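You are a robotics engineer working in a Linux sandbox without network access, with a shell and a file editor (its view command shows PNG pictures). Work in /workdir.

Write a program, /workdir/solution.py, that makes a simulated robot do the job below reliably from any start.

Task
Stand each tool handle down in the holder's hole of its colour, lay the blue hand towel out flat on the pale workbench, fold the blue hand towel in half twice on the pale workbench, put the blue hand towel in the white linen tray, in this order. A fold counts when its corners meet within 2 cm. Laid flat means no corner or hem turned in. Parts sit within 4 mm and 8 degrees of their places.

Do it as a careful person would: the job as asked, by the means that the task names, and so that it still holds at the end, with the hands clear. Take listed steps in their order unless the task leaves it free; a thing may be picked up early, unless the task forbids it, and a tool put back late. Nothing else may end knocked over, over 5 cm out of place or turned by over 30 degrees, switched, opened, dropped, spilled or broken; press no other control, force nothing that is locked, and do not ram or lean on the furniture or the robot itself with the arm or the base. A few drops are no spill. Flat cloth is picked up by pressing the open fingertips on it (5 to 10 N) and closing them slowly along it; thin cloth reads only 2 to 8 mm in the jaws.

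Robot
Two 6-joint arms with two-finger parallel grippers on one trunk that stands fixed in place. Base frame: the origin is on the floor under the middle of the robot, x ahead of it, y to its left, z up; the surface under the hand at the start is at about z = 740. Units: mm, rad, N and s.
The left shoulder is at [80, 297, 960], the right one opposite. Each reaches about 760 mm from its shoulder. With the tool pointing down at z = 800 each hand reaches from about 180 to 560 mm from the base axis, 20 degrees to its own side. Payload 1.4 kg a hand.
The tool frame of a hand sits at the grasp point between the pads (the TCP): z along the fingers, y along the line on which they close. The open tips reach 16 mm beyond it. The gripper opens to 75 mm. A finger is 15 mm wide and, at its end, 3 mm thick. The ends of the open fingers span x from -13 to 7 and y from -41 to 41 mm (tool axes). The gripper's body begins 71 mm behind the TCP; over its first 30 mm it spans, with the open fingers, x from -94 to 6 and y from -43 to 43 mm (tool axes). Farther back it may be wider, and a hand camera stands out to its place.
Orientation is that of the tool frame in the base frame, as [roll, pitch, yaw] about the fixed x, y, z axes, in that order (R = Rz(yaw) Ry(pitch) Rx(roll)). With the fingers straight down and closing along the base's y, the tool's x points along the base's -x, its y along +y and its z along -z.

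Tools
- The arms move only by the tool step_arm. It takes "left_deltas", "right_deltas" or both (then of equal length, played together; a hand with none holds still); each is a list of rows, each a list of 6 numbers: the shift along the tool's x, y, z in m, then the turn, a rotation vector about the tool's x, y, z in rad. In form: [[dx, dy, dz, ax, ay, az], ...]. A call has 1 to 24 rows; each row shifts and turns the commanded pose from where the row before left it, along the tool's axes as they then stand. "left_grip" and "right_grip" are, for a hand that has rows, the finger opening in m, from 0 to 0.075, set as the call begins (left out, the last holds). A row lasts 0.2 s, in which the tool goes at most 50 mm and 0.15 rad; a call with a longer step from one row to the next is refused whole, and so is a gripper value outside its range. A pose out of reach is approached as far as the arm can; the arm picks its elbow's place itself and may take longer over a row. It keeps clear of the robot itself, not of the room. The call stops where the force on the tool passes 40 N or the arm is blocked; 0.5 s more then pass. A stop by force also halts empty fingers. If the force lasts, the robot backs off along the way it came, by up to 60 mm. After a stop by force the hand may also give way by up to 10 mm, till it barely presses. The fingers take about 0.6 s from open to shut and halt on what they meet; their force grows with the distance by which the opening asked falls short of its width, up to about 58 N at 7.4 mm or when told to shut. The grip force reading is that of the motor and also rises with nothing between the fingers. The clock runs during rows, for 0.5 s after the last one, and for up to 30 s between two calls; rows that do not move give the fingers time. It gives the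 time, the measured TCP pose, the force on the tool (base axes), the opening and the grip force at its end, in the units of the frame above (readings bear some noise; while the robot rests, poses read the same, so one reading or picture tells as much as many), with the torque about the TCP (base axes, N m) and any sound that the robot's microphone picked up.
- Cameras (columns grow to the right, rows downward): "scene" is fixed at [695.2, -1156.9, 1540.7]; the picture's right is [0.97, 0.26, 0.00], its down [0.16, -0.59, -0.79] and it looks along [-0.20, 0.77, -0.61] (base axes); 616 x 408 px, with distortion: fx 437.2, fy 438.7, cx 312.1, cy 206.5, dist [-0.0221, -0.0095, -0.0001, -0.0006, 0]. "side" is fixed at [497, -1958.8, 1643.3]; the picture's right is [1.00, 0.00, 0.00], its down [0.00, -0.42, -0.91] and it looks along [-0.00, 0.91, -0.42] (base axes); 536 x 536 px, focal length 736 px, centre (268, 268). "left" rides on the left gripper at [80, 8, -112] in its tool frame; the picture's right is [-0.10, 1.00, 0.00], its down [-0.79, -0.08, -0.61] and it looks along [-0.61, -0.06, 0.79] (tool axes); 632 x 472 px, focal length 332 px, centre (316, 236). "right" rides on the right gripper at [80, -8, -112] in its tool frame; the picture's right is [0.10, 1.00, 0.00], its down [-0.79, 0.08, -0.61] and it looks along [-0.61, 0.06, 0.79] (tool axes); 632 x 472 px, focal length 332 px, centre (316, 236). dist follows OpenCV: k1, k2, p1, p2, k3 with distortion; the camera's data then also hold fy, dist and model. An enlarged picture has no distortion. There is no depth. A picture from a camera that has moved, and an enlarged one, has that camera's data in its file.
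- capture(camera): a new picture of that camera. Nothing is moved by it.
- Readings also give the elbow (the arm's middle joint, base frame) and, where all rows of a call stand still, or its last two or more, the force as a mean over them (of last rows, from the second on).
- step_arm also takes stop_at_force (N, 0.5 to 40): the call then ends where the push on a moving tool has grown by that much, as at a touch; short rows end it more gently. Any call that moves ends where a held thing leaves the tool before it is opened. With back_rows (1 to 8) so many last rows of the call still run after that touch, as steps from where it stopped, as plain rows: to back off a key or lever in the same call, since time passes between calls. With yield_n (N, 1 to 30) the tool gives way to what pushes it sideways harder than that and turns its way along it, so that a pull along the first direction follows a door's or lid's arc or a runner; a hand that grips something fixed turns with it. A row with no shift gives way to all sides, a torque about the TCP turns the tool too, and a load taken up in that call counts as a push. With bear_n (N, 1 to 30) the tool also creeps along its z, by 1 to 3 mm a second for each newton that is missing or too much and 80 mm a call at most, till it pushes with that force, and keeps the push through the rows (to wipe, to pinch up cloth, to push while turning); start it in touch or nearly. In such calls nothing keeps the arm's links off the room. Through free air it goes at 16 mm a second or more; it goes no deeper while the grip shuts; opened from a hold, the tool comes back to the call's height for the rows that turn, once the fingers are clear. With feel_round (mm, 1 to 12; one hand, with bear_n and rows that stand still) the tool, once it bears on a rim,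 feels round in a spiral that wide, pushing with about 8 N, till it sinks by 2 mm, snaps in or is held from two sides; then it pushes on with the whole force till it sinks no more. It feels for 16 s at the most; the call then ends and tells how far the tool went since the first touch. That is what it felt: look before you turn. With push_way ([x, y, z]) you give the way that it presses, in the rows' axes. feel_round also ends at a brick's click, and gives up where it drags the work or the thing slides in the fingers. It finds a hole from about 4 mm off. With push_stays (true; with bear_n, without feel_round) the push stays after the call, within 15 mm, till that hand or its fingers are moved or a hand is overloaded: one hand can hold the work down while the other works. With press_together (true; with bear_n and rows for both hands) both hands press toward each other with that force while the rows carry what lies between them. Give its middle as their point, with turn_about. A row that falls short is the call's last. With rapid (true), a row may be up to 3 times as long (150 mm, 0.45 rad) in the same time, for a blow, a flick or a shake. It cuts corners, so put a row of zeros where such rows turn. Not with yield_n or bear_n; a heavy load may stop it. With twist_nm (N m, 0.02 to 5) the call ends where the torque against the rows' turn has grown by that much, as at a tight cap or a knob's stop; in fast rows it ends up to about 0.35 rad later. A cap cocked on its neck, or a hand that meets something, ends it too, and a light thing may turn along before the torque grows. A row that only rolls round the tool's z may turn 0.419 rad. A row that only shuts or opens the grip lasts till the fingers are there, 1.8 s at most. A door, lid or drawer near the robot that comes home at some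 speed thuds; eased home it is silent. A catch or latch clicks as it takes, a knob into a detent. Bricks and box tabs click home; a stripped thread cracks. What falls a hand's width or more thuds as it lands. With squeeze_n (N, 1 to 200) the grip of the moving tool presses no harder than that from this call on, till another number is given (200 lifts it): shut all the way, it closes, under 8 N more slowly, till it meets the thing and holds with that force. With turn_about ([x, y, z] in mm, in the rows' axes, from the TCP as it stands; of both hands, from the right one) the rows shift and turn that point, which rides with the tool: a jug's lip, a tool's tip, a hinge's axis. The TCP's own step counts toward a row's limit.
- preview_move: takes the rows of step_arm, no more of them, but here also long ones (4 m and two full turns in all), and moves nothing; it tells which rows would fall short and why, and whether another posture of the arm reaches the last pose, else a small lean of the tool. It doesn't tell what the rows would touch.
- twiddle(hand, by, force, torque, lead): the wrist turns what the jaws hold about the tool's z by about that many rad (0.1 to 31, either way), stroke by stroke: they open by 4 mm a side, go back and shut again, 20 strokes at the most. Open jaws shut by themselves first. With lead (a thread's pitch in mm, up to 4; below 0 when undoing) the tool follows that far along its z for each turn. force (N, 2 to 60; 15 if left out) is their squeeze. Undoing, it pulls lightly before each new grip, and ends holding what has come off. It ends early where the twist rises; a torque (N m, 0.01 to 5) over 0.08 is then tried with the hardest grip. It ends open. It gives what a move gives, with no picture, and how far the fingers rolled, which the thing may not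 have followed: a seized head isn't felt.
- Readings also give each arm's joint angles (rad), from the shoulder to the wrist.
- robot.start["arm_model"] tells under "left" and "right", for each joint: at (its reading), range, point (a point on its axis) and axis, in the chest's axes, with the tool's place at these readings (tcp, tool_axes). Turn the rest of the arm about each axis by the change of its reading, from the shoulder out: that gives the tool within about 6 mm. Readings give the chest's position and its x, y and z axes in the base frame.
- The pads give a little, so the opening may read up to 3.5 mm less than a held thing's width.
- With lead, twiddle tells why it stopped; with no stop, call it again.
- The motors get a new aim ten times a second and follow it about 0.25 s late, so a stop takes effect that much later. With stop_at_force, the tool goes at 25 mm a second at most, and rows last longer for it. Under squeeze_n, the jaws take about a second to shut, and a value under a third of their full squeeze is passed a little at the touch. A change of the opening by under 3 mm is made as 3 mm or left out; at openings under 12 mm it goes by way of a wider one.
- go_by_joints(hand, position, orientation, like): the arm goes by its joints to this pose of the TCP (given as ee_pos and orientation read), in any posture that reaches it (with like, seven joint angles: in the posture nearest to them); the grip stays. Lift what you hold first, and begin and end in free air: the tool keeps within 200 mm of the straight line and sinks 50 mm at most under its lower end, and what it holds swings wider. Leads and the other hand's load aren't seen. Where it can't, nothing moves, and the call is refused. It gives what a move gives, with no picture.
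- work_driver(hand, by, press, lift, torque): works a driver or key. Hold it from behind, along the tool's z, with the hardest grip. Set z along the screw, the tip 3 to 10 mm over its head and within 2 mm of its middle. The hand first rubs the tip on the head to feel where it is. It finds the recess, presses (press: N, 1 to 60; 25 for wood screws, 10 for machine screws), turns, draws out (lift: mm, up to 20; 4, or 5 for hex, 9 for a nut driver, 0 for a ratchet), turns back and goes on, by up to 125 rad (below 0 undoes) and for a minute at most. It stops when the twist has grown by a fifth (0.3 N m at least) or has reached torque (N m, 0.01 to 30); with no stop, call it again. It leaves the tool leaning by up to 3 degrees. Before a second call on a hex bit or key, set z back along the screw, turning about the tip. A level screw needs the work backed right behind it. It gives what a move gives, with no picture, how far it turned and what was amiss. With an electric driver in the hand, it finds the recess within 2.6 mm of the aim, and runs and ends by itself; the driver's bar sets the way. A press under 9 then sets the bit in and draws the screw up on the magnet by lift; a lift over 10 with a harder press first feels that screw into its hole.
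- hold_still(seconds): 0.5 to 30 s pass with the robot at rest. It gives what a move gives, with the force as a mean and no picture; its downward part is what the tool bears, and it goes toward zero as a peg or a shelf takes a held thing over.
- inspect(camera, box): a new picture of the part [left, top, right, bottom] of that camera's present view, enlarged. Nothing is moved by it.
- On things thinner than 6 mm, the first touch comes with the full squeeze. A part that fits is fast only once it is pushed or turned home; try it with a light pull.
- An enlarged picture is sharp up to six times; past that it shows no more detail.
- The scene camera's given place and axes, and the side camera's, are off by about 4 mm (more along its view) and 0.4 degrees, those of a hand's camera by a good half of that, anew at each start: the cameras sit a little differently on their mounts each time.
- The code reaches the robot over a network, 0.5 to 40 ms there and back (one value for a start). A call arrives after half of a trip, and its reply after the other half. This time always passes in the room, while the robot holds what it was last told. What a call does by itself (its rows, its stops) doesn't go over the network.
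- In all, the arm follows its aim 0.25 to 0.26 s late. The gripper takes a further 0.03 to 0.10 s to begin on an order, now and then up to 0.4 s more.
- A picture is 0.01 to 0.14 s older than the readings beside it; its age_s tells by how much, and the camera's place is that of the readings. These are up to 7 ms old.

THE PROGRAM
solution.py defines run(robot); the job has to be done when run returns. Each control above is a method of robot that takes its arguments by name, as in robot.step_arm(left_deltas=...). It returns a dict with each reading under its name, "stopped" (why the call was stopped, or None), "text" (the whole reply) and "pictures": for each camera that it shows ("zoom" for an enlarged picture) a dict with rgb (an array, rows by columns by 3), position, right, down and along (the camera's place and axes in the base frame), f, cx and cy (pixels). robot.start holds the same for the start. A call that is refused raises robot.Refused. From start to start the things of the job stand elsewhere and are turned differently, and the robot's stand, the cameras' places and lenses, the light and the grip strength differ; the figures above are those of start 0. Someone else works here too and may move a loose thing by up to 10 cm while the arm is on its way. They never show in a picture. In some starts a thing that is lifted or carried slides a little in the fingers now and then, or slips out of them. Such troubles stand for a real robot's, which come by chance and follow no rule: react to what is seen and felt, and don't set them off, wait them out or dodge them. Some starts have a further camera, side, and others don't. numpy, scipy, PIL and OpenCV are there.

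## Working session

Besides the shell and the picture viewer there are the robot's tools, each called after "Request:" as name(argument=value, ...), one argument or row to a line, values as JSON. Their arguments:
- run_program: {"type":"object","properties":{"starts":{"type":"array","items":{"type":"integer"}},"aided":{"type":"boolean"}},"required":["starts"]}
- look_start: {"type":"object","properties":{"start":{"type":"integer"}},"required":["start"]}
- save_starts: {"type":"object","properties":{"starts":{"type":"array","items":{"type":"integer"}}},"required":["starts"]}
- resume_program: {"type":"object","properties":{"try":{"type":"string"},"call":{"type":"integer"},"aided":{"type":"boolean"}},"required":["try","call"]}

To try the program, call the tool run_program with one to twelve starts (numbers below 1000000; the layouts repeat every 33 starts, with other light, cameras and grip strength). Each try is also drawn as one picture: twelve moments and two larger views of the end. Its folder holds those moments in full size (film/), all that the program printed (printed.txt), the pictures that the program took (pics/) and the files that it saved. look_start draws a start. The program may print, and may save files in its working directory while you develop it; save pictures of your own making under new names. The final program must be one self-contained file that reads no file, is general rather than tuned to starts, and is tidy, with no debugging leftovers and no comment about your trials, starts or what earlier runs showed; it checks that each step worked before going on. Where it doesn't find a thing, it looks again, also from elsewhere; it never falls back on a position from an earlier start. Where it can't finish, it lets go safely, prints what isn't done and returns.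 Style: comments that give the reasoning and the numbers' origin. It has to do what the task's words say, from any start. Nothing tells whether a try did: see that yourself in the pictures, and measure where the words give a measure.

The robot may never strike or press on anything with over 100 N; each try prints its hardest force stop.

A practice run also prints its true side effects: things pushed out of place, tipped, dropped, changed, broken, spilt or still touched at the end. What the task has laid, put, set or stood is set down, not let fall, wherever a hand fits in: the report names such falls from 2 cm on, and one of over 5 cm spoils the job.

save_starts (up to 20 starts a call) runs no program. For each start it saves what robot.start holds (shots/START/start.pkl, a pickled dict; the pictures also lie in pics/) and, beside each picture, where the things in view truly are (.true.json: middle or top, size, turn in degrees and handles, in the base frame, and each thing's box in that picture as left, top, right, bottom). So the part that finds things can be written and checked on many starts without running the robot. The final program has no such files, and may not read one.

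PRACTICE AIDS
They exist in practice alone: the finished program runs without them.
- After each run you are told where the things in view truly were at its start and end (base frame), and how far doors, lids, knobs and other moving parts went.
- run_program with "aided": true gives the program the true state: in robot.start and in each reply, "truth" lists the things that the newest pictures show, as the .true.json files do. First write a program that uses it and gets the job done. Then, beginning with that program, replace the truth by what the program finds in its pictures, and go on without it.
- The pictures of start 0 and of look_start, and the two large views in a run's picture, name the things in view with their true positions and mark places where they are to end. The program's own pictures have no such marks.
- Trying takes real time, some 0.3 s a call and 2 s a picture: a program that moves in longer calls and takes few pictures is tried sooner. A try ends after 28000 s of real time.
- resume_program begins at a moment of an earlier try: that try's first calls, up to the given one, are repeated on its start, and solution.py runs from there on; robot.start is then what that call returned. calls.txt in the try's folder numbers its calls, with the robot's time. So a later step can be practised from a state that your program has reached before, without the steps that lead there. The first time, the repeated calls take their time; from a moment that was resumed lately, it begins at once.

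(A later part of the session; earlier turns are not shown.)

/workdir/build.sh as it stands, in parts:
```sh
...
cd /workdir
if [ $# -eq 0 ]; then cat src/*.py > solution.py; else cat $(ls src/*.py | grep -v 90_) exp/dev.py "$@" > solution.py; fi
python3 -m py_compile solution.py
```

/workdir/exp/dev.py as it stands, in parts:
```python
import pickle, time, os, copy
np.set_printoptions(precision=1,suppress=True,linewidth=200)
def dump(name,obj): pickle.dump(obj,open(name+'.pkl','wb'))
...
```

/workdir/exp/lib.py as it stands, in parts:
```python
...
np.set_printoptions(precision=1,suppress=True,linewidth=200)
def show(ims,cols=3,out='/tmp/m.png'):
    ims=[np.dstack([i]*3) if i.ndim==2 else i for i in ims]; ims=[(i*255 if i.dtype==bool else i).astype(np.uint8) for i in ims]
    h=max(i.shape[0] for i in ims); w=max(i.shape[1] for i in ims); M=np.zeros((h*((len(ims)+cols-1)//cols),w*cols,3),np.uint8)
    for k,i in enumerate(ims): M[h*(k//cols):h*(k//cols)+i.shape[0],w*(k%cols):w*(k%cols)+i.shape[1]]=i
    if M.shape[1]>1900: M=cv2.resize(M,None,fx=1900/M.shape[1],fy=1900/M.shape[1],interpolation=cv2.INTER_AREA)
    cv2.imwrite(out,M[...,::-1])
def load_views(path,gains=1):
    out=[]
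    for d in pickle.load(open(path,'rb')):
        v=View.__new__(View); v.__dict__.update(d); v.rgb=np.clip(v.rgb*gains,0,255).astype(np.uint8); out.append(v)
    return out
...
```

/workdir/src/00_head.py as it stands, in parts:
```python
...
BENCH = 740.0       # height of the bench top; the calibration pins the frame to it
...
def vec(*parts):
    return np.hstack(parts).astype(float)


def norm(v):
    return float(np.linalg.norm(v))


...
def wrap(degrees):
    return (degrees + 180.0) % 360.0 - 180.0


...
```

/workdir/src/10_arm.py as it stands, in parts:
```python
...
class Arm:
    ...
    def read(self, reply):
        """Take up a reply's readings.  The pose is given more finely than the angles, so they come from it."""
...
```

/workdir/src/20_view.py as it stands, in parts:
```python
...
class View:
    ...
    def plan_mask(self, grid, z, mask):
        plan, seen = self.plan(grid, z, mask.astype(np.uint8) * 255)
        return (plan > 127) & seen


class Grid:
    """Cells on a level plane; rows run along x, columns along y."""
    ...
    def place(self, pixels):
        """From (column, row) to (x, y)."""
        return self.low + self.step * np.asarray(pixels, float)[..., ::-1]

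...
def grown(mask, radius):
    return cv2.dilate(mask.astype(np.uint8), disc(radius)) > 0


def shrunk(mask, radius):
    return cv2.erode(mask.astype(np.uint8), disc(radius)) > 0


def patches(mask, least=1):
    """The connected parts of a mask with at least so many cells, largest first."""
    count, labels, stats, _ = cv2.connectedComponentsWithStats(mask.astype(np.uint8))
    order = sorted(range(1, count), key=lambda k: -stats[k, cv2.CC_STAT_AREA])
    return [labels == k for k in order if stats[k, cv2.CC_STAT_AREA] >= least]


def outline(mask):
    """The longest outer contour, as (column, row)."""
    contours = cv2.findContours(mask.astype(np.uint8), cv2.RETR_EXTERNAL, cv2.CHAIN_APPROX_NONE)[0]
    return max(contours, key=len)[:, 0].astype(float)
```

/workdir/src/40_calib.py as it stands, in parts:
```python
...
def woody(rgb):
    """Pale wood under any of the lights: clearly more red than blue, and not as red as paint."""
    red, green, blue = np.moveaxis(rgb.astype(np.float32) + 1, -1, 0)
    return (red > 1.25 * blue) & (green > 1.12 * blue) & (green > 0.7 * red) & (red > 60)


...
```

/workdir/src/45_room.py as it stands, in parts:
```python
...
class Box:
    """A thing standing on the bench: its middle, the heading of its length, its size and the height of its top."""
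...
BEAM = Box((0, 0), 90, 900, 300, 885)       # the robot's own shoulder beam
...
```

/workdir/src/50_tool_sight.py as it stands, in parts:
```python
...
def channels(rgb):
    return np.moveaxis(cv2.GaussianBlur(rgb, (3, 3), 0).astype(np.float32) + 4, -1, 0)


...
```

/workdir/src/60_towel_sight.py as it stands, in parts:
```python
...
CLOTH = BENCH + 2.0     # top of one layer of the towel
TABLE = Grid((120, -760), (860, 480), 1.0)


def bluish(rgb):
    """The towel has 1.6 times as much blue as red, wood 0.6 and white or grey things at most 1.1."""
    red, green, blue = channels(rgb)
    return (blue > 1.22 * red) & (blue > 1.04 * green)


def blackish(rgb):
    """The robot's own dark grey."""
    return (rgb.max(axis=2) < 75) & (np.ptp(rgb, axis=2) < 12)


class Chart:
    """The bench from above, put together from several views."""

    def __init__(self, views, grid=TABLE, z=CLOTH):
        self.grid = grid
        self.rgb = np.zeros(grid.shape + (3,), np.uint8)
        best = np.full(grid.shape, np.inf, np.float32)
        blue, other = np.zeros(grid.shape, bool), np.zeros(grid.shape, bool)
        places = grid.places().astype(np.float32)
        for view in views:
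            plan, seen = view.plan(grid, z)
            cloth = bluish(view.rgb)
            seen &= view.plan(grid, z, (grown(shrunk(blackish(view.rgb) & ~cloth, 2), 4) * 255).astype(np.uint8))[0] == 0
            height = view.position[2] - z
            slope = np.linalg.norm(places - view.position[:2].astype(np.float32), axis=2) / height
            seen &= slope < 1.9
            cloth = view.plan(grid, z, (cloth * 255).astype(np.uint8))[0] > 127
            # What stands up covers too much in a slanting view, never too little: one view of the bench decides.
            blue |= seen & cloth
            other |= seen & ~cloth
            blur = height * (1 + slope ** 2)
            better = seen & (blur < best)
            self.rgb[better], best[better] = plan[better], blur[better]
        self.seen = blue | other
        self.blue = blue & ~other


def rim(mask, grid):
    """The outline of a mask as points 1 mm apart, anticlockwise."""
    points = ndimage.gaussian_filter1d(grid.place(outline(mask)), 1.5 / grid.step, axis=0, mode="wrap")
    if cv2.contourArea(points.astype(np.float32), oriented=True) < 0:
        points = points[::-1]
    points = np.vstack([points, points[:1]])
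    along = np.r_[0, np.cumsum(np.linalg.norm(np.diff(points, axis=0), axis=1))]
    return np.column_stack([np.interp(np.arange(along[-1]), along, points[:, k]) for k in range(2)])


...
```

Request:
run_program(
  starts=[34,67,100,133,166,199],
  aided=true,
)

```text
start 34: the program crashed; ended at 58 s after 41 calls; force stops 0; side effects: kit towel is still touched; picture: runs/025_start34/film.png
truly, at the start (base frame, mm): clay tool holder middle [512.0, 290.0, 771.0], turned -90.0 degrees; red round brush middle [252.0, 295.0, 767.0], turned 135.0 degrees; blue flat brush middle [297.0, 296.0, 767.0], turned 135.0 degrees; green loop tool middle [342.0, 293.0, 767.0], turned 134.0 degrees; yellow ball tool middle [387.0, 295.0, 767.0], turned 139.0 degrees; black paddle tool middle [432.0, 294.0, 767.0], turned 137.0 degrees; blue hand towel middle [371.0, -108.0, 757.0], its own corners [[438.0, -85.0, 741.0], [466.0, -171.0, 789.0], [339.0, -223.0, 741.0], [176.0, -31.0, 734.0]], 35% lying open; pale workbench top [532.0, -100.0, 740.0], turned -90.0 degrees; kit tray top [396.0, -505.0, 744.0], turned -87.0 degrees; tool rest middle [342.0, 324.0, 757.0], turned -90.0 degrees; tool board middle [387.0, 290.0, 744.0], turned -90.0 degrees
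truly, at the end (base frame, mm): clay tool holder middle [512.0, 290.0, 771.0], turned -90.0 degrees; red round brush middle [252.0, 295.0, 767.0], turned 135.0 degrees; blue flat brush middle [297.0, 296.0, 767.0], turned 135.0 degrees; green loop tool middle [342.0, 293.0, 767.0], turned 134.0 degrees; yellow ball tool middle [387.0, 295.0, 767.0], turned 139.0 degrees; black paddle tool middle [432.0, 294.0, 767.0], turned 137.0 degrees; blue hand towel middle [370.0, -109.0, 759.0], its own corners [[438.0, -85.0, 741.0], [466.0, -171.0, 789.0], [337.0, -231.0, 741.0], [185.0, -34.0, 766.0]], 34% lying open; pale workbench top [532.0, -100.0, 740.0], turned -90.0 degrees; kit tray top [396.0, -505.0, 744.0], turned -87.0 degrees; white linen tray middle [396.0, -505.0, 755.0], turned -87.0 degrees; tool board middle [387.0, 290.0, 744.0], turned -90.0 degrees; tool rest middle [342.0, 324.0, 757.0], turned -90.0 degrees; folded teal t-shirt middle [643.0, -401.0, 540.0], turned -89.0 degrees
/workdir/runs/025_start34
calibrated: pictures agree within 1.05 mm
CHECKPOINT cal call 24 clock 21.8
variant 0 y -15.0
   corner [187.5 -25. ] angle 99 inward -40 flaw 0.49
   corner [ 333.7 -232.7] angle 108 inward 105 flaw 2.28
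   at [array([ -1. ,  -0.5, 759.1]), array([  0. ,  -0.5, 759. ])]
   ! 39 stopped in row 3 (right hand): the held thing left the tool; the commanded pose is now the measured one ['stopped in row 3 (right hand): the held thing left the tool; the commanded pose is now the measured one']
  [ 39 lifted ] left [204.1 -42.5 791. ] F [-0.6  1.4 -1.9] open 2.1 11.0 lag [  2.1 -15.  -15.    8.8   7.5  -0.1] ['stopped in row 3 (right hand): the held thing left the tool; the commanded pose is now the measured one']
  [ 39 lifted ] right [ 332.2 -210.8  794.1] F [ 0.1  1.4 -1.4] open 0.4 0.0 lag [ -1.9 -15.  -15.    8.8  -7.   -6.7] ['stopped in row 3 (right hand): the held thing left the tool; the commanded pose is now the measured one']
Traceback (most recent call last):
  File "solution.py", line 1209, in run
    pinch1(rig,{'left':(pa,facing(ya)),'right':(pb,facing(yb))},look=True)
    ~~~~~~^^^^^^^^^^^^^^^^^^^^^^^^^^^^^^^^^^^^^^^^^^^^^^^^^^^^^^^^^^^^^^^^
  File "solution.py", line 1197, in pinch1
    assert all(rig.arms[h].opening>1 for h in hs)
           ~~~^^^^^^^^^^^^^^^^^^^^^^^^^^^^^^^^^^^
AssertionError

start 67: the program ran to its end; ended at 78 s after 62 calls; force stops 0; side effects: none; picture: runs/025_start67/film.png
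truly, at the start (base frame, mm): clay tool holder middle [512.0, 290.0, 771.0], turned -90.0 degrees; red round brush middle [252.0, 295.0, 767.0], turned 135.0 degrees; blue flat brush middle [297.0, 296.0, 767.0], turned 135.0 degrees; green loop tool middle [342.0, 293.0, 767.0], turned 134.0 degrees; yellow ball tool middle [387.0, 295.0, 767.0], turned 139.0 degrees; black paddle tool middle [432.0, 294.0, 767.0], turned 137.0 degrees; blue hand towel middle [371.0, -108.0, 757.0], its own corners [[438.0, -85.0, 741.0], [466.0, -171.0, 789.0], [339.0, -223.0, 741.0], [176.0, -31.0, 734.0]], 35% lying open; pale workbench top [532.0, -100.0, 740.0], turned -90.0 degrees; kit tray top [396.0, -505.0, 744.0], turned -87.0 degrees; tool rest middle [342.0, 324.0, 757.0], turned -90.0 degrees; tool board middle [387.0, 290.0, 744.0], turned -90.0 degrees
truly, at the end (base frame, mm): clay tool holder middle [512.0, 290.0, 771.0], turned -90.0 degrees; red round brush middle [252.0, 295.0, 767.0], turned 135.0 degrees; blue flat brush middle [297.0, 296.0, 767.0], turned 135.0 degrees; green loop tool middle [342.0, 293.0, 767.0], turned 134.0 degrees; yellow ball tool middle [387.0, 295.0, 767.0], turned 139.0 degrees; black paddle tool middle [432.0, 294.0, 767.0], turned 137.0 degrees; blue hand towel middle [435.0, 2.0, 743.0], its own corners [[660.0, 164.0, 741.0], [655.0, -113.0, 741.0], [210.0, -149.0, 753.0], [223.0, 125.0, 749.0]], 92% lying open; pale workbench top [532.0, -100.0, 740.0], turned -90.0 degrees; kit tray top [396.0, -505.0, 744.0], turned -87.0 degrees; tool board middle [387.0, 290.0, 744.0], turned -90.0 degrees; tool rest middle [342.0, 324.0, 757.0], turned -90.0 degrees; white linen tray middle [396.0, -505.0, 755.0], turned -87.0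 degrees
/workdir/runs/025_start67
calibrated: pictures agree within 0.79 mm
CHECKPOINT cal call 24 clock 21.6
variant 1 y -15.0
   corner [188.  -25.6] angle 99 inward -40 flaw 0.49
   corner [ 335.1 -231.4] angle 107 inward 104 flaw 1.99
   at [array([ -0.9,  -0.7, 758.2]), array([ -0.3,   0.3, 758.7])]
  [ 38 lifted ] left [204.3 -47.7 788.5] F [ 3.4 -2.4 -2.4] open 1.8 51.6 lag [  0.7 -15.  -15.    8.8   2.9  -7.5] []
  [ 38 lifted ] right [ 333.7 -208.9  793.8] F [ 0.3  1.1 -1.6] open 2.0 50.8 lag [ -3.7 -15.  -15.    8.8  -7.5   1. ] []
   w 240 got 236 [array([ 3.8, -3.1,  4.6]), array([2.8, 1.3, 2.6])]
   w 252 got 249 [array([ 4.4, -2.1,  2.4]), array([2.9, 1.9, 3. ])]
   w 264 got 256 [array([ 4.1, -2.8,  4.1]), array([-0.3,  2.2,  0.1])]
   w 276 got 260 [array([ 1.6, -3.8,  1.4]), array([3. , 3.3, 3. ])]
CHECKPOINT hang call 48 clock 64.8
CHECKPOINT down call 54 clock 71.5
  [ 62 a ] towel [[660.0, 164.0, 741.0], [655.0, -113.0, 741.0], [210.0, -149.0, 753.0], [223.0, 125.0, 749.0]] open 0.92 top 766.0 {}
   edges [277, 447, 274, 439] diag 548 493
   area 123559
CHECKPOINT laid call 62 clock 77.8
301.9083209037781

start 100: the program crashed; ended at 52 s after 41 calls; force stops 0; side effects: kit towel is still touched; picture: runs/025_start100/film.png
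truly, at the start (base frame, mm): clay tool holder middle [512.0, 290.0, 771.0], turned -90.0 degrees; red round brush middle [252.0, 295.0, 767.0], turned 135.0 degrees; blue flat brush middle [297.0, 296.0, 767.0], turned 135.0 degrees; green loop tool middle [342.0, 293.0, 767.0], turned 134.0 degrees; yellow ball tool middle [387.0, 295.0, 767.0], turned 139.0 degrees; black paddle tool middle [432.0, 294.0, 767.0], turned 137.0 degrees; blue hand towel middle [371.0, -108.0, 757.0], its own corners [[438.0, -85.0, 741.0], [466.0, -171.0, 789.0], [339.0, -223.0, 741.0], [176.0, -31.0, 734.0]], 35% lying open; pale workbench top [532.0, -100.0, 740.0], turned -90.0 degrees; kit tray top [396.0, -505.0, 744.0], turned -87.0 degrees; tool rest middle [342.0, 324.0, 757.0], turned -90.0 degrees; tool board middle [387.0, 290.0, 744.0], turned -90.0 degrees
truly, at the end (base frame, mm): clay tool holder middle [512.0, 290.0, 771.0], turned -90.0 degrees; red round brush middle [252.0, 295.0, 767.0], turned 135.0 degrees; blue flat brush middle [297.0, 296.0, 767.0], turned 135.0 degrees; green loop tool middle [342.0, 293.0, 767.0], turned 134.0 degrees; yellow ball tool middle [387.0, 295.0, 767.0], turned 139.0 degrees; black paddle tool middle [432.0, 294.0, 767.0], turned 137.0 degrees; blue hand towel middle [374.0, -110.0, 759.0], its own corners [[438.0, -85.0, 741.0], [466.0, -171.0, 789.0], [333.0, -240.0, 769.0], [174.0, -41.0, 736.0]], 34% lying open; pale workbench top [532.0, -100.0, 740.0], turned -90.0 degrees; kit tray top [396.0, -505.0, 744.0], turned -87.0 degrees; white linen tray middle [396.0, -505.0, 755.0], turned -87.0 degrees; tool board middle [387.0, 290.0, 744.0], turned -90.0 degrees; tool rest middle [342.0, 324.0, 757.0], turned -90.0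 degrees
/workdir/runs/025_start100
calibrated: pictures agree within 1.14 mm
CHECKPOINT cal call 24 clock 20.8
variant 2 y -15.0
   corner [193.  -25.4] angle 99 inward -40 flaw 0.64
   corner [ 336.  -231.6] angle 108 inward 104 flaw 2.2
   at [array([ -2. ,   0.4, 758. ]), array([  0.3,   0.6, 761. ])]
   ! 37 stopped in row 2 (left hand): the held thing left the tool; the commanded pose is now the measured one ['stopped in row 2 (left hand): the held thing left the tool; the commanded pose is now the measured one']
  [ 39 lifted ] left [203.  -43.6 791.2] F [ 0.5 -2.  -2.8] open 0.0 39.4 lag [ -3.8 -15.  -15.    8.8   7.5  -4.8] []
  [ 39 lifted ] right [ 334.1 -215.7  802. ] F [-0.4 -0.2 -1.5] open 1.9 51.2 lag [  4.3 -15.   -7.1   8.8  -7.5   5.9] []
Traceback (most recent call last):
  File "solution.py", line 1209, in run
    pinch1(rig,{'left':(pa,facing(ya)),'right':(pb,facing(yb))},look=True)
    ~~~~~~^^^^^^^^^^^^^^^^^^^^^^^^^^^^^^^^^^^^^^^^^^^^^^^^^^^^^^^^^^^^^^^^
  File "solution.py", line 1197, in pinch1
    assert all(rig.arms[h].opening>1 for h in hs)
           ~~~^^^^^^^^^^^^^^^^^^^^^^^^^^^^^^^^^^^
AssertionError

start 133: the program ran to its end; ended at 80 s after 62 calls; force stops 0; side effects: none; picture: runs/025_start133/film.png
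truly, at the start (base frame, mm): clay tool holder middle [512.0, 290.0, 771.0], turned -90.0 degrees; red round brush middle [252.0, 295.0, 767.0], turned 135.0 degrees; blue flat brush middle [297.0, 296.0, 767.0], turned 135.0 degrees; green loop tool middle [342.0, 293.0, 767.0], turned 134.0 degrees; yellow ball tool middle [387.0, 295.0, 767.0], turned 139.0 degrees; black paddle tool middle [432.0, 294.0, 767.0], turned 137.0 degrees; blue hand towel middle [371.0, -108.0, 757.0], its own corners [[438.0, -85.0, 741.0], [466.0, -171.0, 789.0], [339.0, -223.0, 741.0], [176.0, -31.0, 734.0]], 35% lying open; pale workbench top [532.0, -100.0, 740.0], turned -90.0 degrees; kit tray top [396.0, -505.0, 744.0], turned -87.0 degrees; tool rest middle [342.0, 324.0, 757.0], turned -90.0 degrees; tool board middle [387.0, 290.0, 744.0], turned -90.0 degrees
truly, at the end (base frame, mm): clay tool holder middle [512.0, 290.0, 771.0], turned -90.0 degrees; red round brush middle [252.0, 295.0, 767.0], turned 135.0 degrees; blue flat brush middle [297.0, 296.0, 767.0], turned 135.0 degrees; green loop tool middle [342.0, 293.0, 767.0], turned 134.0 degrees; yellow ball tool middle [387.0, 295.0, 767.0], turned 139.0 degrees; black paddle tool middle [432.0, 294.0, 767.0], turned 137.0 degrees; blue hand towel middle [438.0, -11.0, 742.0], its own corners [[656.0, 155.0, 741.0], [681.0, -136.0, 741.0], [215.0, -148.0, 741.0], [224.0, 111.0, 752.0]], 92% lying open; pale workbench top [532.0, -100.0, 740.0], turned -90.0 degrees; kit tray top [396.0, -505.0, 744.0], turned -87.0 degrees; tool board middle [387.0, 290.0, 744.0], turned -90.0 degrees; tool rest middle [342.0, 324.0, 757.0], turned -90.0 degrees; white linen tray middle [396.0, -505.0, 755.0], turned -87.0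 degrees
/workdir/runs/025_start133
calibrated: pictures agree within 0.83 mm
CHECKPOINT cal call 24 clock 22.0
variant 3 y -15.0
   corner [188.8 -25.3] angle 99 inward -41 flaw 0.48
   corner [ 334.1 -231.3] angle 107 inward 104 flaw 2.12
   at [array([ -2. ,   1.3, 758.7]), array([  1.2,   0.7, 758.5])]
   ! 37 stopped in row 1 (right hand): the held thing left the tool; the commanded pose is now the measured one ['stopped in row 1 (right hand): the held thing left the tool; the commanded pose is now the measured one']
  [ 39 lifted ] left [199.5 -46.7 791.2] F [ 0.6 -1.  -0.9] open 1.7 51.4 lag [ -2.7 -15.  -15.    8.8   7.5  -4.8] []
  [ 39 lifted ] right [ 333.5 -214.1  794.1] F [ 0.3 -0.2 -2.1] open 1.7 51.2 lag [  0.3 -15.   -8.    8.8  -7.5   3.7] []
   w 240 got 237 [array([ 0.6, -1.6,  0.9]), array([1.8, 1.5, 2. ])]
   w 252 got 241 [array([ 2.5, -2.9,  2.3]), array([0.3, 1.6, 0. ])]
   w 264 got 244 [array([ 2.7, -3.1,  2.3]), array([1.9, 3.7, 0.9])]
CHECKPOINT hang call 48 clock 66.5
CHECKPOINT down call 54 clock 73.2
  [ 62 a ] towel [[656.0, 155.0, 741.0], [681.0, -136.0, 741.0], [215.0, -148.0, 741.0], [224.0, 111.0, 752.0]] open 0.92 top 764.0 {}
   edges [292, 466, 259, 434] diag 535 520
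   area 123480
CHECKPOINT laid call 62 clock 79.6
304.7344641685486

start 166: the program crashed; ended at 54 s after 42 calls; force stops 0; side effects: kit towel is still touched; picture: runs/025_start166/film.png
truly, at the start (base frame, mm): clay tool holder middle [512.0, 290.0, 771.0], turned -90.0 degrees; red round brush middle [252.0, 295.0, 767.0], turned 135.0 degrees; blue flat brush middle [297.0, 296.0, 767.0], turned 135.0 degrees; green loop tool middle [342.0, 293.0, 767.0], turned 134.0 degrees; yellow ball tool middle [387.0, 295.0, 767.0], turned 139.0 degrees; black paddle tool middle [432.0, 294.0, 767.0], turned 137.0 degrees; blue hand towel middle [371.0, -108.0, 757.0], its own corners [[438.0, -85.0, 741.0], [466.0, -171.0, 789.0], [339.0, -223.0, 741.0], [176.0, -31.0, 734.0]], 35% lying open; pale workbench top [532.0, -100.0, 740.0], turned -90.0 degrees; kit tray top [396.0, -505.0, 744.0], turned -87.0 degrees; tool rest middle [342.0, 324.0, 757.0], turned -90.0 degrees; tool board middle [387.0, 290.0, 744.0], turned -90.0 degrees
truly, at the end (base frame, mm): clay tool holder middle [512.0, 290.0, 771.0], turned -90.0 degrees; red round brush middle [252.0, 295.0, 767.0], turned 135.0 degrees; blue flat brush middle [297.0, 296.0, 767.0], turned 135.0 degrees; green loop tool middle [342.0, 293.0, 767.0], turned 134.0 degrees; yellow ball tool middle [387.0, 295.0, 767.0], turned 139.0 degrees; black paddle tool middle [432.0, 294.0, 767.0], turned 137.0 degrees; blue hand towel middle [373.0, -110.0, 758.0], its own corners [[438.0, -85.0, 741.0], [466.0, -171.0, 789.0], [327.0, -248.0, 783.0], [174.0, -33.0, 735.0]], 35% lying open; pale workbench top [532.0, -100.0, 740.0], turned -90.0 degrees; kit tray top [396.0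, -505.0, 744.0], turned -87.0 degrees; white linen tray middle [396.0, -505.0, 755.0], turned -87.0 degrees; tool board middle [387.0, 290.0, 744.0], turned -90.0 degrees; tool rest middle [342.0, 324.0, 757.0], turned -90.0 degrees
/workdir/runs/025_start166
calibrated: pictures agree within 0.78 mm
CHECKPOINT cal call 24 clock 21.3
variant 4 y -15.0
   corner [193.6 -24.5] angle 101 inward -41 flaw 0.73
   corner [ 334.5 -231.4] angle 107 inward 105 flaw 2.08
   at [array([ -0.9,   0.9, 760.1]), array([ -2.2,  -0.8, 758. ])]
   ! 40 stopped in row 3 (left hand): the held thing left the tool; the commanded pose is now the measured one ['stopped in row 3 (left hand): the held thing left the tool; the commanded pose is now the measured one']
  [ 40 lifted ] left [210.3 -38.5 790.4] F [ 1.7 -1.1 -1.6] open 0.0 39.5 lag [ -2.1 -15.  -15.    8.8   7.5  -2.6] ['stopped in row 3 (left hand): the held thing left the tool; the commanded pose is now the measured one']
  [ 40 lifted ] right [ 329.1 -213.4  792.1] F [ 1.2  0.5 -1.9] open 1.9 50.9 lag [ -3.1 -15.  -15.    8.8  -2.9   7.5] ['stopped in row 3 (left hand): the held thing left the tool; the commanded pose is now the measured one']
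Traceback (most recent call last):
  File "solution.py", line 1209, in run
    pinch1(rig,{'left':(pa,facing(ya)),'right':(pb,facing(yb))},look=True)
    ~~~~~~^^^^^^^^^^^^^^^^^^^^^^^^^^^^^^^^^^^^^^^^^^^^^^^^^^^^^^^^^^^^^^^^
  File "solution.py", line 1197, in pinch1
    assert all(rig.arms[h].opening>1 for h in hs)
           ~~~^^^^^^^^^^^^^^^^^^^^^^^^^^^^^^^^^^^
AssertionError

start 199: the program ran to its end; ended at 79 s after 61 calls; force stops 0; side effects: none; picture: runs/025_start199/film.png
truly, at the start (base frame, mm): clay tool holder middle [512.0, 290.0, 771.0], turned -90.0 degrees; red round brush middle [252.0, 295.0, 767.0], turned 135.0 degrees; blue flat brush middle [297.0, 296.0, 767.0], turned 135.0 degrees; green loop tool middle [342.0, 293.0, 767.0], turned 134.0 degrees; yellow ball tool middle [387.0, 295.0, 767.0], turned 139.0 degrees; black paddle tool middle [432.0, 294.0, 767.0], turned 137.0 degrees; blue hand towel middle [371.0, -108.0, 757.0], its own corners [[438.0, -85.0, 741.0], [466.0, -171.0, 789.0], [339.0, -223.0, 741.0], [176.0, -31.0, 734.0]], 35% lying open; pale workbench top [532.0, -100.0, 740.0], turned -90.0 degrees; kit tray top [396.0, -505.0, 744.0], turned -87.0 degrees; tool rest middle [342.0, 324.0, 757.0], turned -90.0 degrees; tool board middle [387.0, 290.0, 744.0], turned -90.0 degrees
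truly, at the end (base frame, mm): clay tool holder middle [512.0, 290.0, 771.0], turned -90.0 degrees; red round brush middle [252.0, 295.0, 767.0], turned 135.0 degrees; blue flat brush middle [297.0, 296.0, 767.0], turned 135.0 degrees; green loop tool middle [342.0, 293.0, 767.0], turned 134.0 degrees; yellow ball tool middle [387.0, 295.0, 767.0], turned 139.0 degrees; black paddle tool middle [432.0, 294.0, 767.0], turned 137.0 degrees; blue hand towel middle [434.0, -15.0, 742.0], its own corners [[661.0, 140.0, 743.0], [670.0, -150.0, 741.0], [215.0, -150.0, 741.0], [209.0, 118.0, 744.0]], 93% lying open; pale workbench top [532.0, -100.0, 740.0], turned -90.0 degrees; kit tray top [396.0, -505.0, 744.0], turned -87.0 degrees; tool board middle [387.0, 290.0, 744.0], turned -90.0 degrees; tool rest middle [342.0, 324.0, 757.0], turned -90.0 degrees; white linen tray middle [396.0, -505.0, 755.0], turned -87.0 degrees
/workdir/runs/025_start199
calibrated: pictures agree within 1.13 mm
CHECKPOINT cal call 24 clock 21.6
variant 5 y -15.0
   corner [189.3 -25.9] angle 100 inward -40 flaw 0.65
   corner [ 333.4 -232.5] angle 108 inward 105 flaw 2.44
   at [array([ -2. ,  -0.6, 759.6]), array([ -2.5,  -0.5, 759.5])]
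   ! 36 stopped in row 2 (right hand): the held thing left the tool; the commanded pose is now the measured one ['stopped in row 2 (right hand): the held thing left the tool; the commanded pose is now the measured one']
  [ 38 lifted ] left [200.4 -51.6 792.9] F [ 0.8  1.1 -1.7] open 1.8 50.4 lag [ -4.3 -15.  -15.    8.8   7.5  -6.6] []
  [ 38 lifted ] right [ 327.7 -217.   798.3] F [-0.6  1.3 -2.9] open 1.8 51.2 lag [ -4.8 -15.   -2.7   8.8  -7.5  -6.9] []
   w 240 got 235 [array([ 4.9, -4.1,  3.8]), array([2.2, 2.4, 1. ])]
   w 252 got 241 [array([ 1.5, -4.1,  2.1]), array([1.6, 1.8, 1.6])]
   w 264 got 245 [array([-0.7, -1.6, -1.6]), array([-2.8,  2.5, -2.3])]
CHECKPOINT hang call 47 clock 65.4
CHECKPOINT down call 53 clock 72.3
  [ 61 a ] towel [[661.0, 140.0, 743.0], [670.0, -150.0, 741.0], [215.0, -150.0, 741.0], [209.0, 118.0, 744.0]] open 0.93 top 757.0 {}
   edges [290, 455, 268, 453] diag 532 533
   area 125967
CHECKPOINT laid call 61 clock 79.1
303.94826340675354
```

```bash
cd /workdir/runs; ls 025_start199/pics | tail -22 | tr '\n' ' '; cat > /workdir/m2.sh <<'E'
#!/bin/bash
# m2.sh cols width files... : montage
python3 - "$@" <<'P'
import sys,cv2,numpy as np
cols=int(sys.argv[1]); W=int(sys.argv[2]); fs=sys.argv[3:]; ims=[]
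hs=[cv2.imread(f) for f in fs]; H=int(max(W*i.shape[0]/i.shape[1] for i in hs)); H=min(H,int(W*1.2))
for f,im in zip(fs,hs):
    s=min(W/im.shape[1],H/im.shape[0]); im=cv2.resize(im,None,fx=s,fy=s,interpolation=cv2.INTER_AREA)
    c=np.zeros((H,W,3),np.uint8); c[:im.shape[0],:im.shape[1]]=im[:H,:W]; cv2.putText(c,f.replace('pics/','').replace('/workdir/runs/','')[-34:],(3,12),0,.4,(0,255,255)); ims.append(c)
while len(ims)%cols: ims.append(np.zeros_like(ims[0]))
cv2.imwrite('/tmp/m.png',np.vstack([np.hstack(ims[i:i+cols]) for i in range(0,len(ims),cols)]))
P
E
chmod +x /workdir/m2.sh; /workdir/m2.sh 3 500 025_start{67,133,199}/chart_a.png
```

```text
045_left.json 045_left.png 046_right.json 046_right.png 055_left.json 055_left.png 058_left.json 058_left.png 059_right.json 059_right.png 061_left.json 061_left.png 062_right.json 062_right.png 067_left.json 067_left.png 068_right.json 068_right.png 070_left.json 070_left.png 071_right.json 071_right.png 
```

View /tmp/m.png

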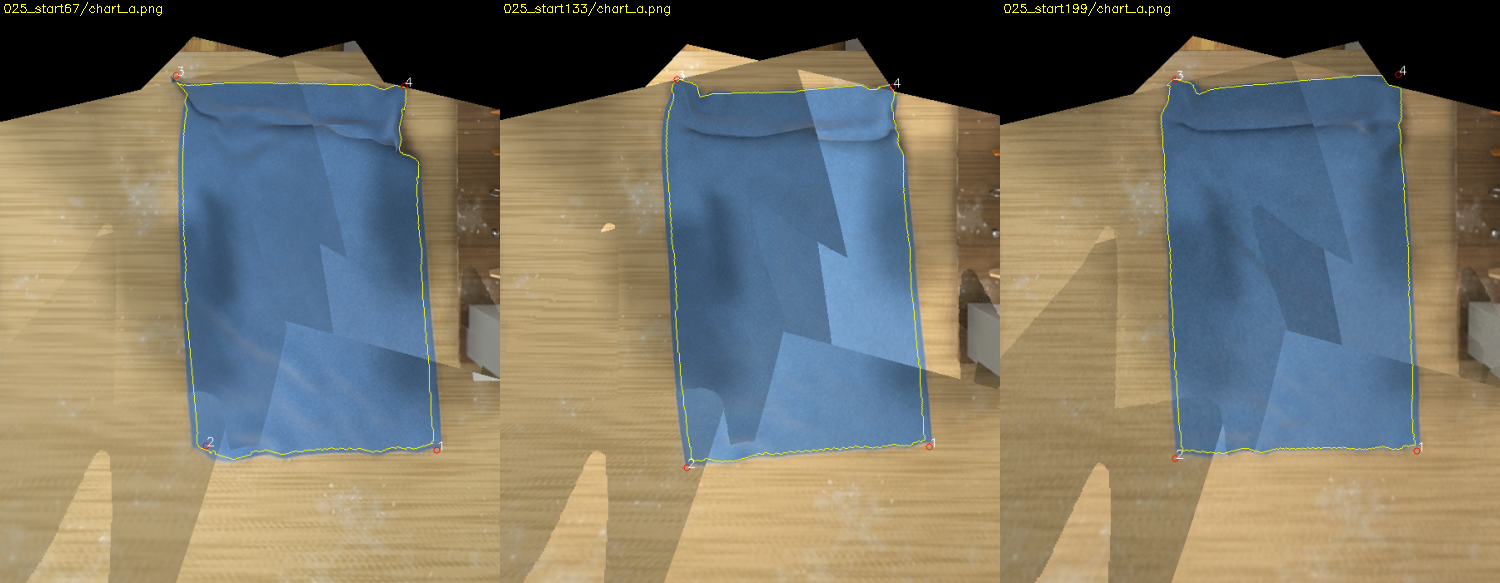

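```bash
cd /workdir/runs; for s in 34 67 100 166; do ls 025_start$s/pics/*.png | sed -n '23,28p' | tr '\n' ' '; echo; done; /workdir/m2.sh 4 470 $(for s in 34 67 100 166; do ls 025_start$s/pics/*_{left,right}.png | sort | sed -n '21,24p'; done)
```

```text
025_start34/pics/039_left.png 025_start34/pics/040_right.png 025_start34/pics/047_left.png 025_start34/pics/048_right.png 
025_start67/pics/038_left.png 025_start67/pics/039_right.png 025_start67/pics/045_left.png 025_start67/pics/046_right.png 025_start67/pics/056_left.png 025_start67/pics/059_left.png 
025_start100/pics/039_left.png 025_start100/pics/040_right.png 025_start100/pics/046_left.png 025_start100/pics/047_right.png 
025_start166/pics/040_left.png 025_start166/pics/041_right.png 025_start166/pics/047_left.png 025_start166/pics/048_right.png 
```

View /tmp/m.png

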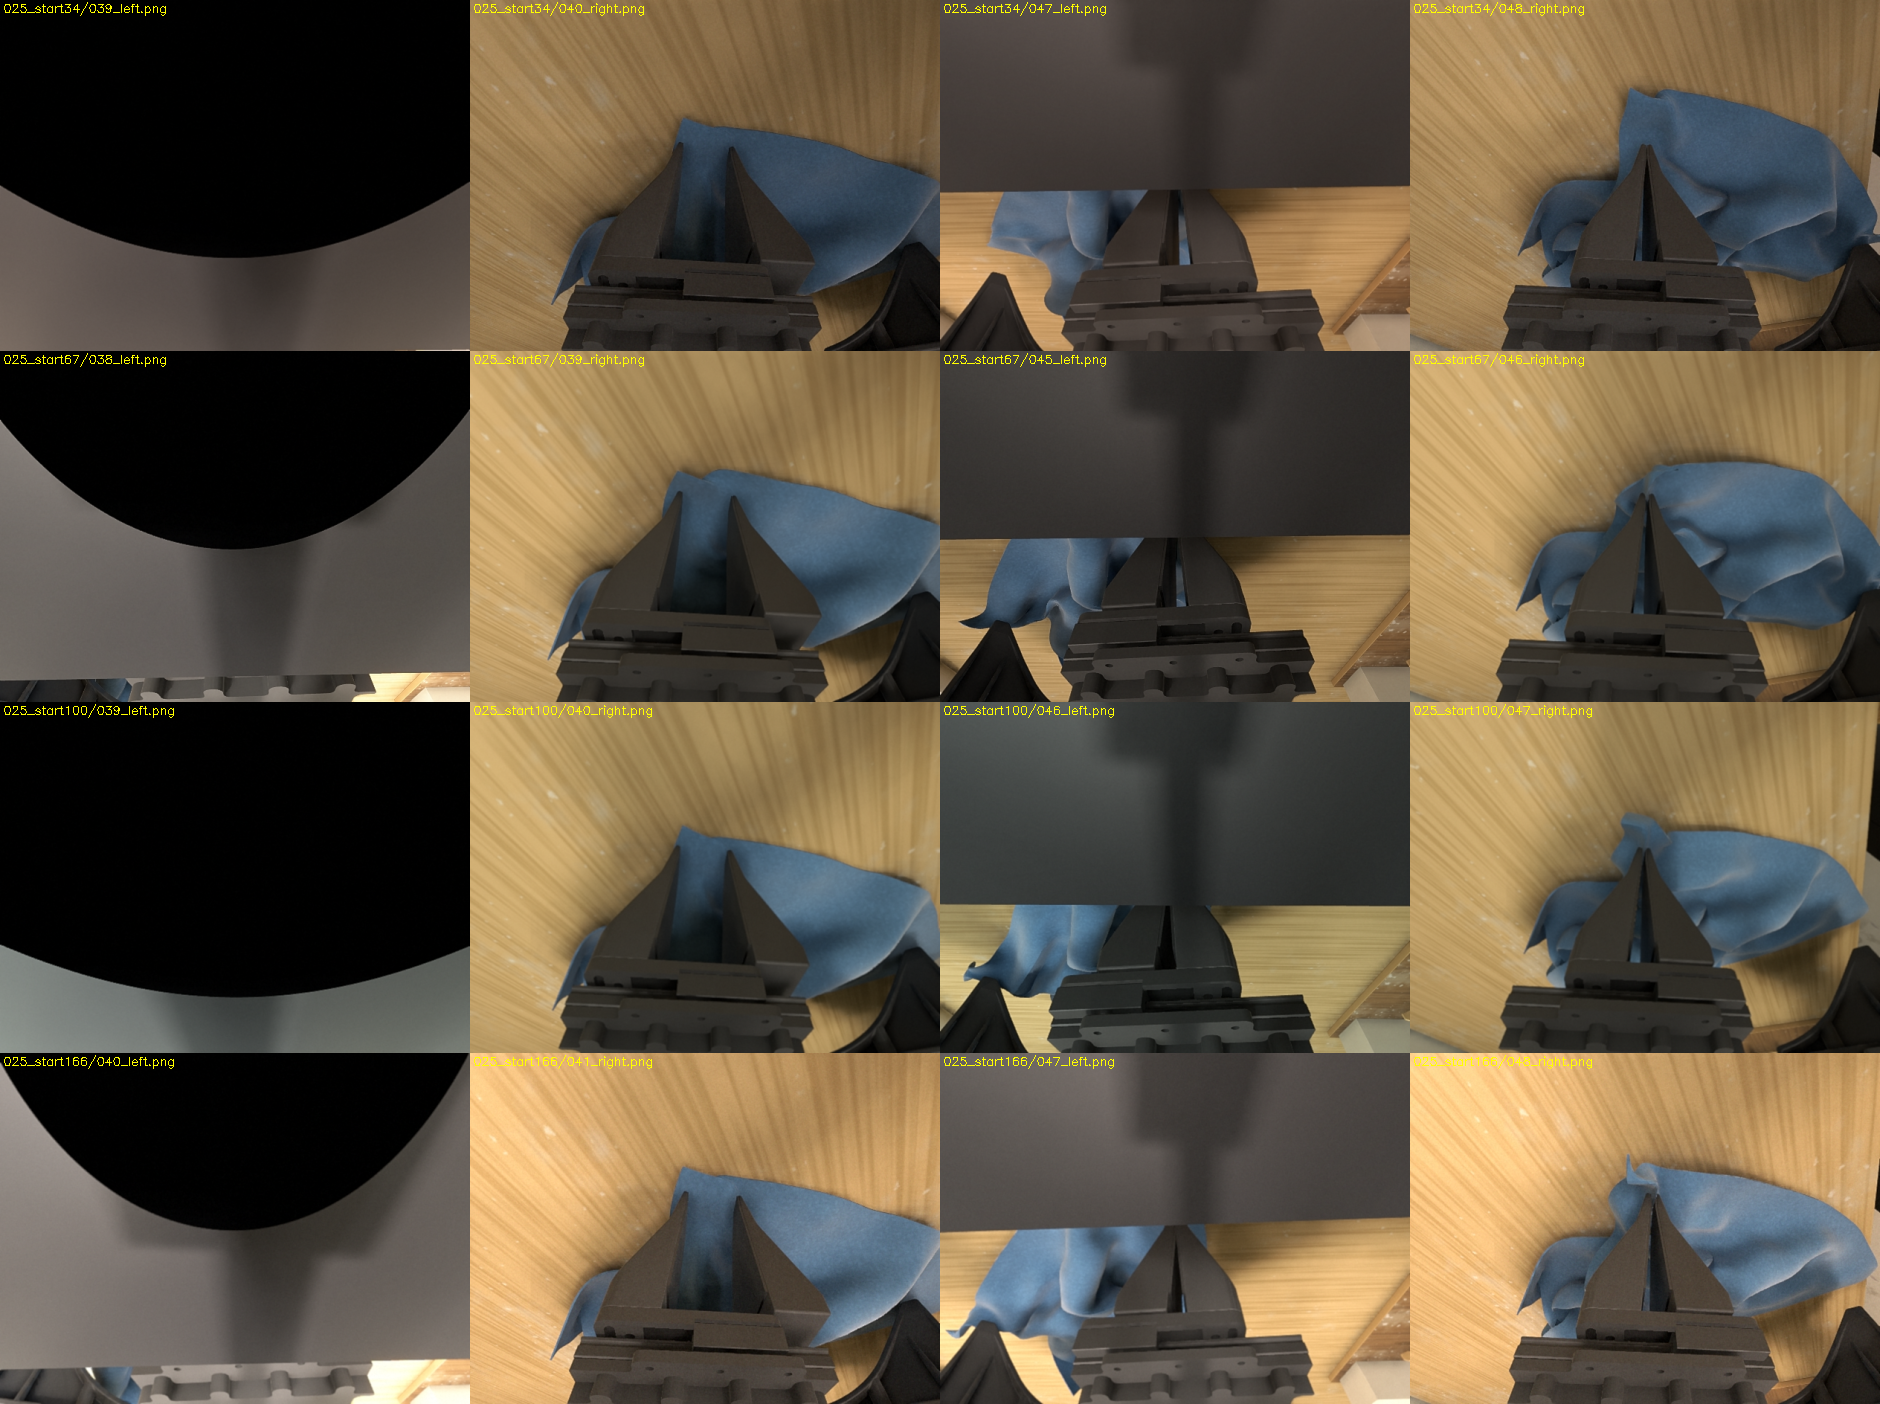

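```bash
cd /workdir; cat > /tmp/a.py <<'E'
exec(open('/workdir/exp/lib.py').read())
ims=[]
for r in ('023_start0','023_start2','023_start3','024_start5','024_start9','024_start12'):
    V=load_views(f'runs/{r}/views_cal.pkl'); g=Grid((60,-760),(860,480),2.0); ch=Chart(V,g); ims.append(ch.rgb)
show(ims,3)
E
python3 /tmp/a.py
```

```text
(no output)
```

View /tmp/m.png

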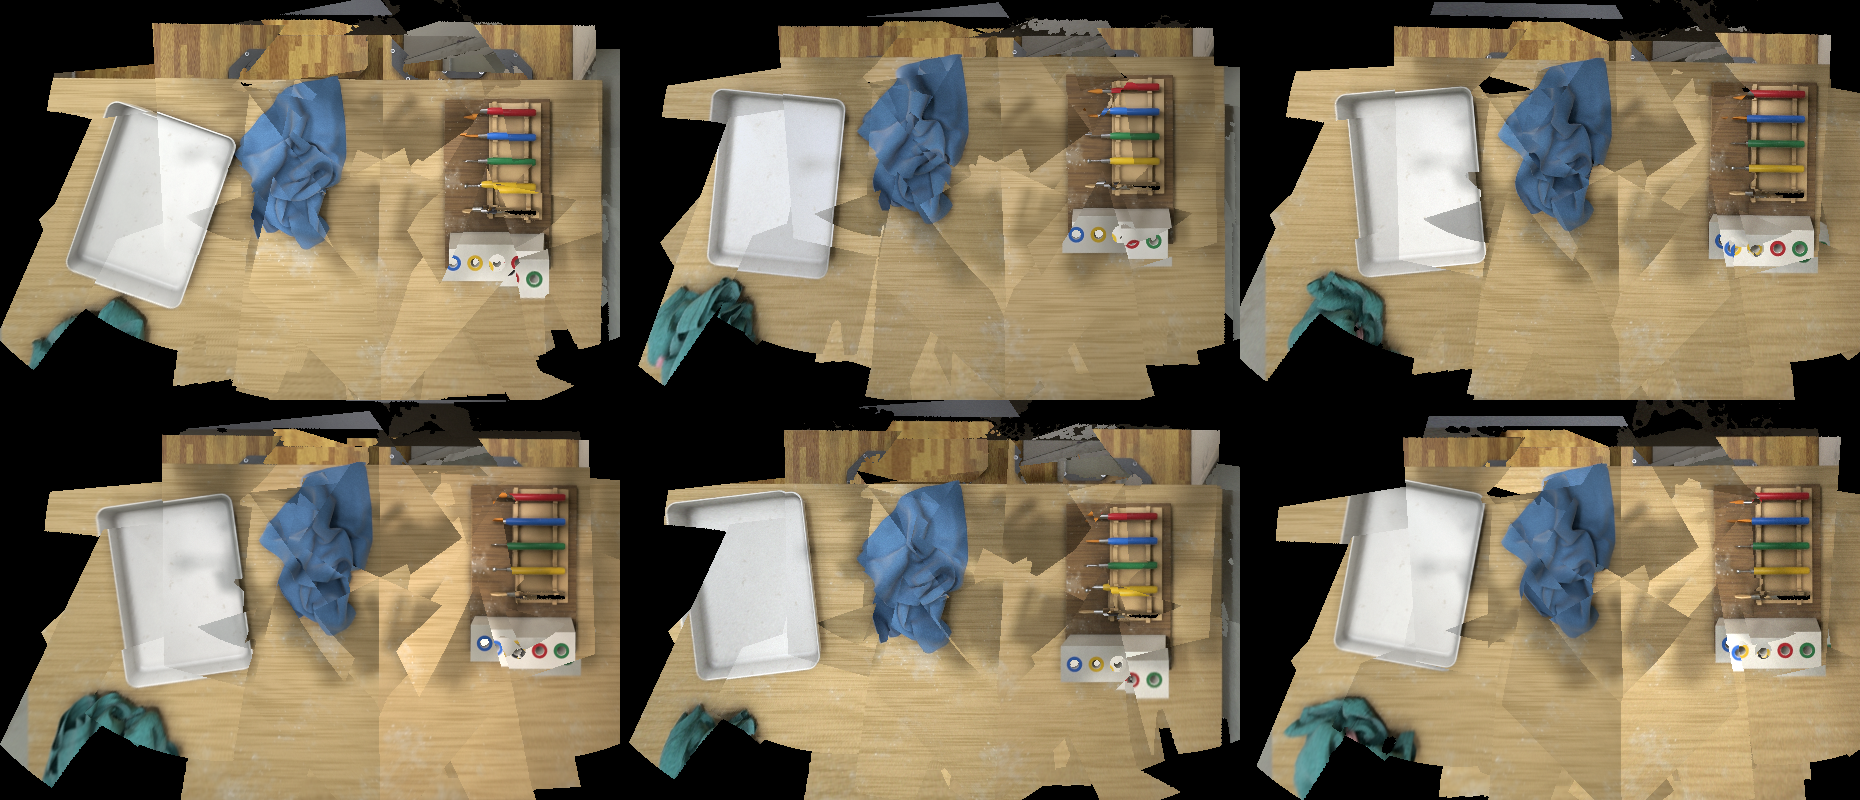

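```bash
cd /workdir; python3 - <<'E'
s=open('src/60_towel_sight.py').read()
old=s[s.index('def bluish'):s.index('def rim(')]
new='''def bluish(rgb):
    """The towel has 1.6 times as much blue as red, wood 0.6 and white or grey things at most 1.1.
    Its blurred border is taken up to where it is half wood."""
    red, green, blue = channels(rgb)
    return grown((blue > 1.25 * red) & (blue > 1.04 * green), 2) & (blue > 0.95 * red)


def blackish(rgb):
    """The robot's own dark grey."""
    return (rgb.max(axis=2) < 75) & (np.ptp(rgb, axis=2) < 12)


def silhouette(views, colour, grid, z):
    """Which cells of the level plane z have that colour, and which are seen at all.  What stands up covers too
    much in a slanting view, never too little: so one view of something else there decides."""
    inside, outside = np.zeros(grid.shape, bool), np.zeros(grid.shape, bool)
    places = grid.places().astype(np.float32)
    for view in views:
        mask = colour(view.rgb)
        seen = view.plan_mask(grid, z, ~grown(shrunk(blackish(view.rgb) & ~mask, 2), 4))
        seen &= np.linalg.norm(places - view.position[:2].astype(np.float32), axis=2) < 1.9 * (view.position[2] - z)
        mask = view.plan_mask(grid, z, mask)
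        inside |= seen & mask
        outside |= seen & ~mask
    return inside & ~outside, inside | outside


def bench_edge(views):
    """The x of the bench's near edge: there the floor's yellow gives way to paler wood, all along y."""
    grid = Grid((BEAM.half[1], -450), (400, 450), 1.5)
    rises = []
    for view in views:
        plan, seen = view.plan(grid)
        seen &= woody(plan)
        tint = np.log((plan[..., 2] + 8.0) / (plan[..., 0] + 8.0))
        rises.append(np.where(seen[4:] & seen[:-4], np.clip(tint[4:] - tint[:-4], -0.15, 0.15), 0).sum(axis=1))
    return grid.low[0] + grid.step * (np.argmax(ndimage.gaussian_filter1d(sum(rises), 1.5)) + 2)


def find_tray(views):
    """The large white rectangle on the bench, or None."""
    grid = Grid((120, -860), (860, 480), 2.0)
    white = silhouette(views, whitish, grid, TRAY_RIM)[0]
    for patch in patches(grown(shrunk(shrunk(grown(white, 3), 3), 8), 8), 0.3 * TRAY.prod() / grid.step ** 2):
        middle, size, degrees = cv2.minAreaRect(grid.place(outline(patch)).astype(np.float32))
        if np.abs(sorted(size) - TRAY[::-1]).max() < 25:
            return Box(middle, wrap(2 * (degrees + (90 if size[1] > size[0] else 0))) / 2, *TRAY, TRAY_RIM)
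    return None


'''
s=s.replace(old,new).replace('''TABLE = Grid((120, -760), (860, 480), 1.0)''','''TABLE = Grid((120, -760), (860, 480), 1.0)
# Sizes measured in pictures.
TOWEL = vec(475, 296)
TRAY, TRAY_RIM, TRAY_FLOOR = vec(320, 225), BENCH + 30, BENCH + 4''')
open('src/60_towel_sight.py','w').write(s)
d=open('exp/dev.py').read()
d+='''
class Chart:
    def __init__(self, views, grid=TABLE, z=CLOTH):
        self.grid = grid
        self.rgb = np.zeros(grid.shape + (3,), np.uint8)
        best = np.full(grid.shape, np.inf, np.float32)
        places = grid.places().astype(np.float32)
        for view in views:
            plan, seen = view.plan(grid, z)
            seen &= view.plan_mask(grid, z, ~grown(shrunk(blackish(view.rgb) & ~bluish(view.rgb), 2), 4))
            height = view.position[2] - z
            slope = np.linalg.norm(places - view.position[:2].astype(np.float32), axis=2) / height
            blur = height * (1 + slope ** 2)
            better = seen & (slope < 1.9) & (blur < best)
            self.rgb[better], best[better] = plan[better], blur[better]
        self.blue,self.seen=silhouette(views,bluish,grid,z)
'''
open('exp/dev.py','w').write(d)
l=open('exp/lib.py').read()
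l=l.replace("np.set_printoptions","exec(open('/workdir/exp/dev.py').read())\nnp.set_printoptions",1)
open('exp/lib.py','w').write(l)
E
cat > /tmp/a.py <<'E'
exec(open('/workdir/exp/lib.py').read())
for f in sorted(glob.glob('runs/02[345]*/views_cal.pkl')):
    n=int(f.split('start')[1].split('/')[0])%33; V=load_views(f)
    T={}
    for j in glob.glob(f'shots/{n}/pics/*.true.json'):
        d=json.load(open(j)); d=d if isinstance(d,list) else d.get('things',d)
        for t in d: T[t['name']]=t
    t=time.time(); e=bench_edge(V); b=find_tray(V); tr=T.get('white linen tray') or T.get('kit tray')
    c=lambda t:np.array(t.get('centre') or t.get('top') or t.get('middle'))[:2]
    print(f[5:16],'edge',e,round(e-(c(T['clay tool holder'])[0]-325)),'tray',None if b is None else (b.middle-c(tr),round(b.yaw)),[v for k,v in tr.items() if 'turn' in k or 'yaw' in k],round(time.time()-t,1))
E
python3 /tmp/a.py
```

```text
023_start0/ edge 217.5 -20 tray (array([-15.9,  -8.2]), -19) [-109.0] 0.8
023_start1/ edge 178.5 -8 tray (array([0.8, 0.7]), 3) [-87.0] 0.8
023_start2/ edge 171.0 -16 tray (array([-8.5, -0.6]), -5) [-96.0] 0.7
023_start3/ edge 177.0 -10 tray (array([ -7.9, -10.1]), 6) [-84.0] 0.8
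024_start10 edge 175.5 -12 tray (array([-6.9, -5.5]), 8) [-82.0] 0.8
024_start11 edge 190.5 4 tray (array([13.3,  3.2]), -6) [-96.0] 0.8
024_start12 edge 190.5 4 tray (array([10.4, -0.9]), -10) [-101.0] 1.0
024_start13 edge 172.5 -14 tray (array([-9.,  2.]), -7) [-97.0] 0.9
024_start14 edge 171.0 -16 tray (array([-10.3,  -1.9]), -22) [-112.0] 0.9
024_start15 edge 223.5 -14 tray (array([-8.6, -3. ]), -11) [-101.0] 1.0
024_start4/ edge 175.5 -12 tray (array([-4.2, -2.9]), 9) [-81.0] 0.9
024_start5/ edge 186.0 -1 tray (array([ 5.1, -4.8]), 8) [-82.0] 0.8
024_start6/ edge 186.0 -1 tray (array([6.3, 8.9]), -5) [-97.0] 0.7
024_start7/ edge 181.5 -6 tray (array([-1.,  1.]), 0) [-90.0] 0.7
024_start8/ edge 295.5 108 tray None [-104.0] 0.7
024_start9/ edge 226.5 -10 tray (array([-5.5, -2.5]), 7) [-83.0] 0.8
025_start10 edge 180.0 -7 tray (array([ 2.1, -0.7]), 3) [-87.0] 0.7
025_start13 edge 181.5 -6 tray (array([1.1, 2.6]), 3) [-87.0] 0.8
025_start16 edge 180.0 -7 tray (array([0.8, 2.3]), 3) [-87.0] 0.8
025_start19 edge 180.0 -7 tray (array([0.4, 1.2]), 3) [-87.0] 0.7
025_start34 edge 180.0 -7 tray (array([1.7, 2.1]), 3) [-87.0] 0.8
025_start67 edge 181.5 -6 tray (array([1.2, 3.2]), 3) [-87.0] 0.8
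```

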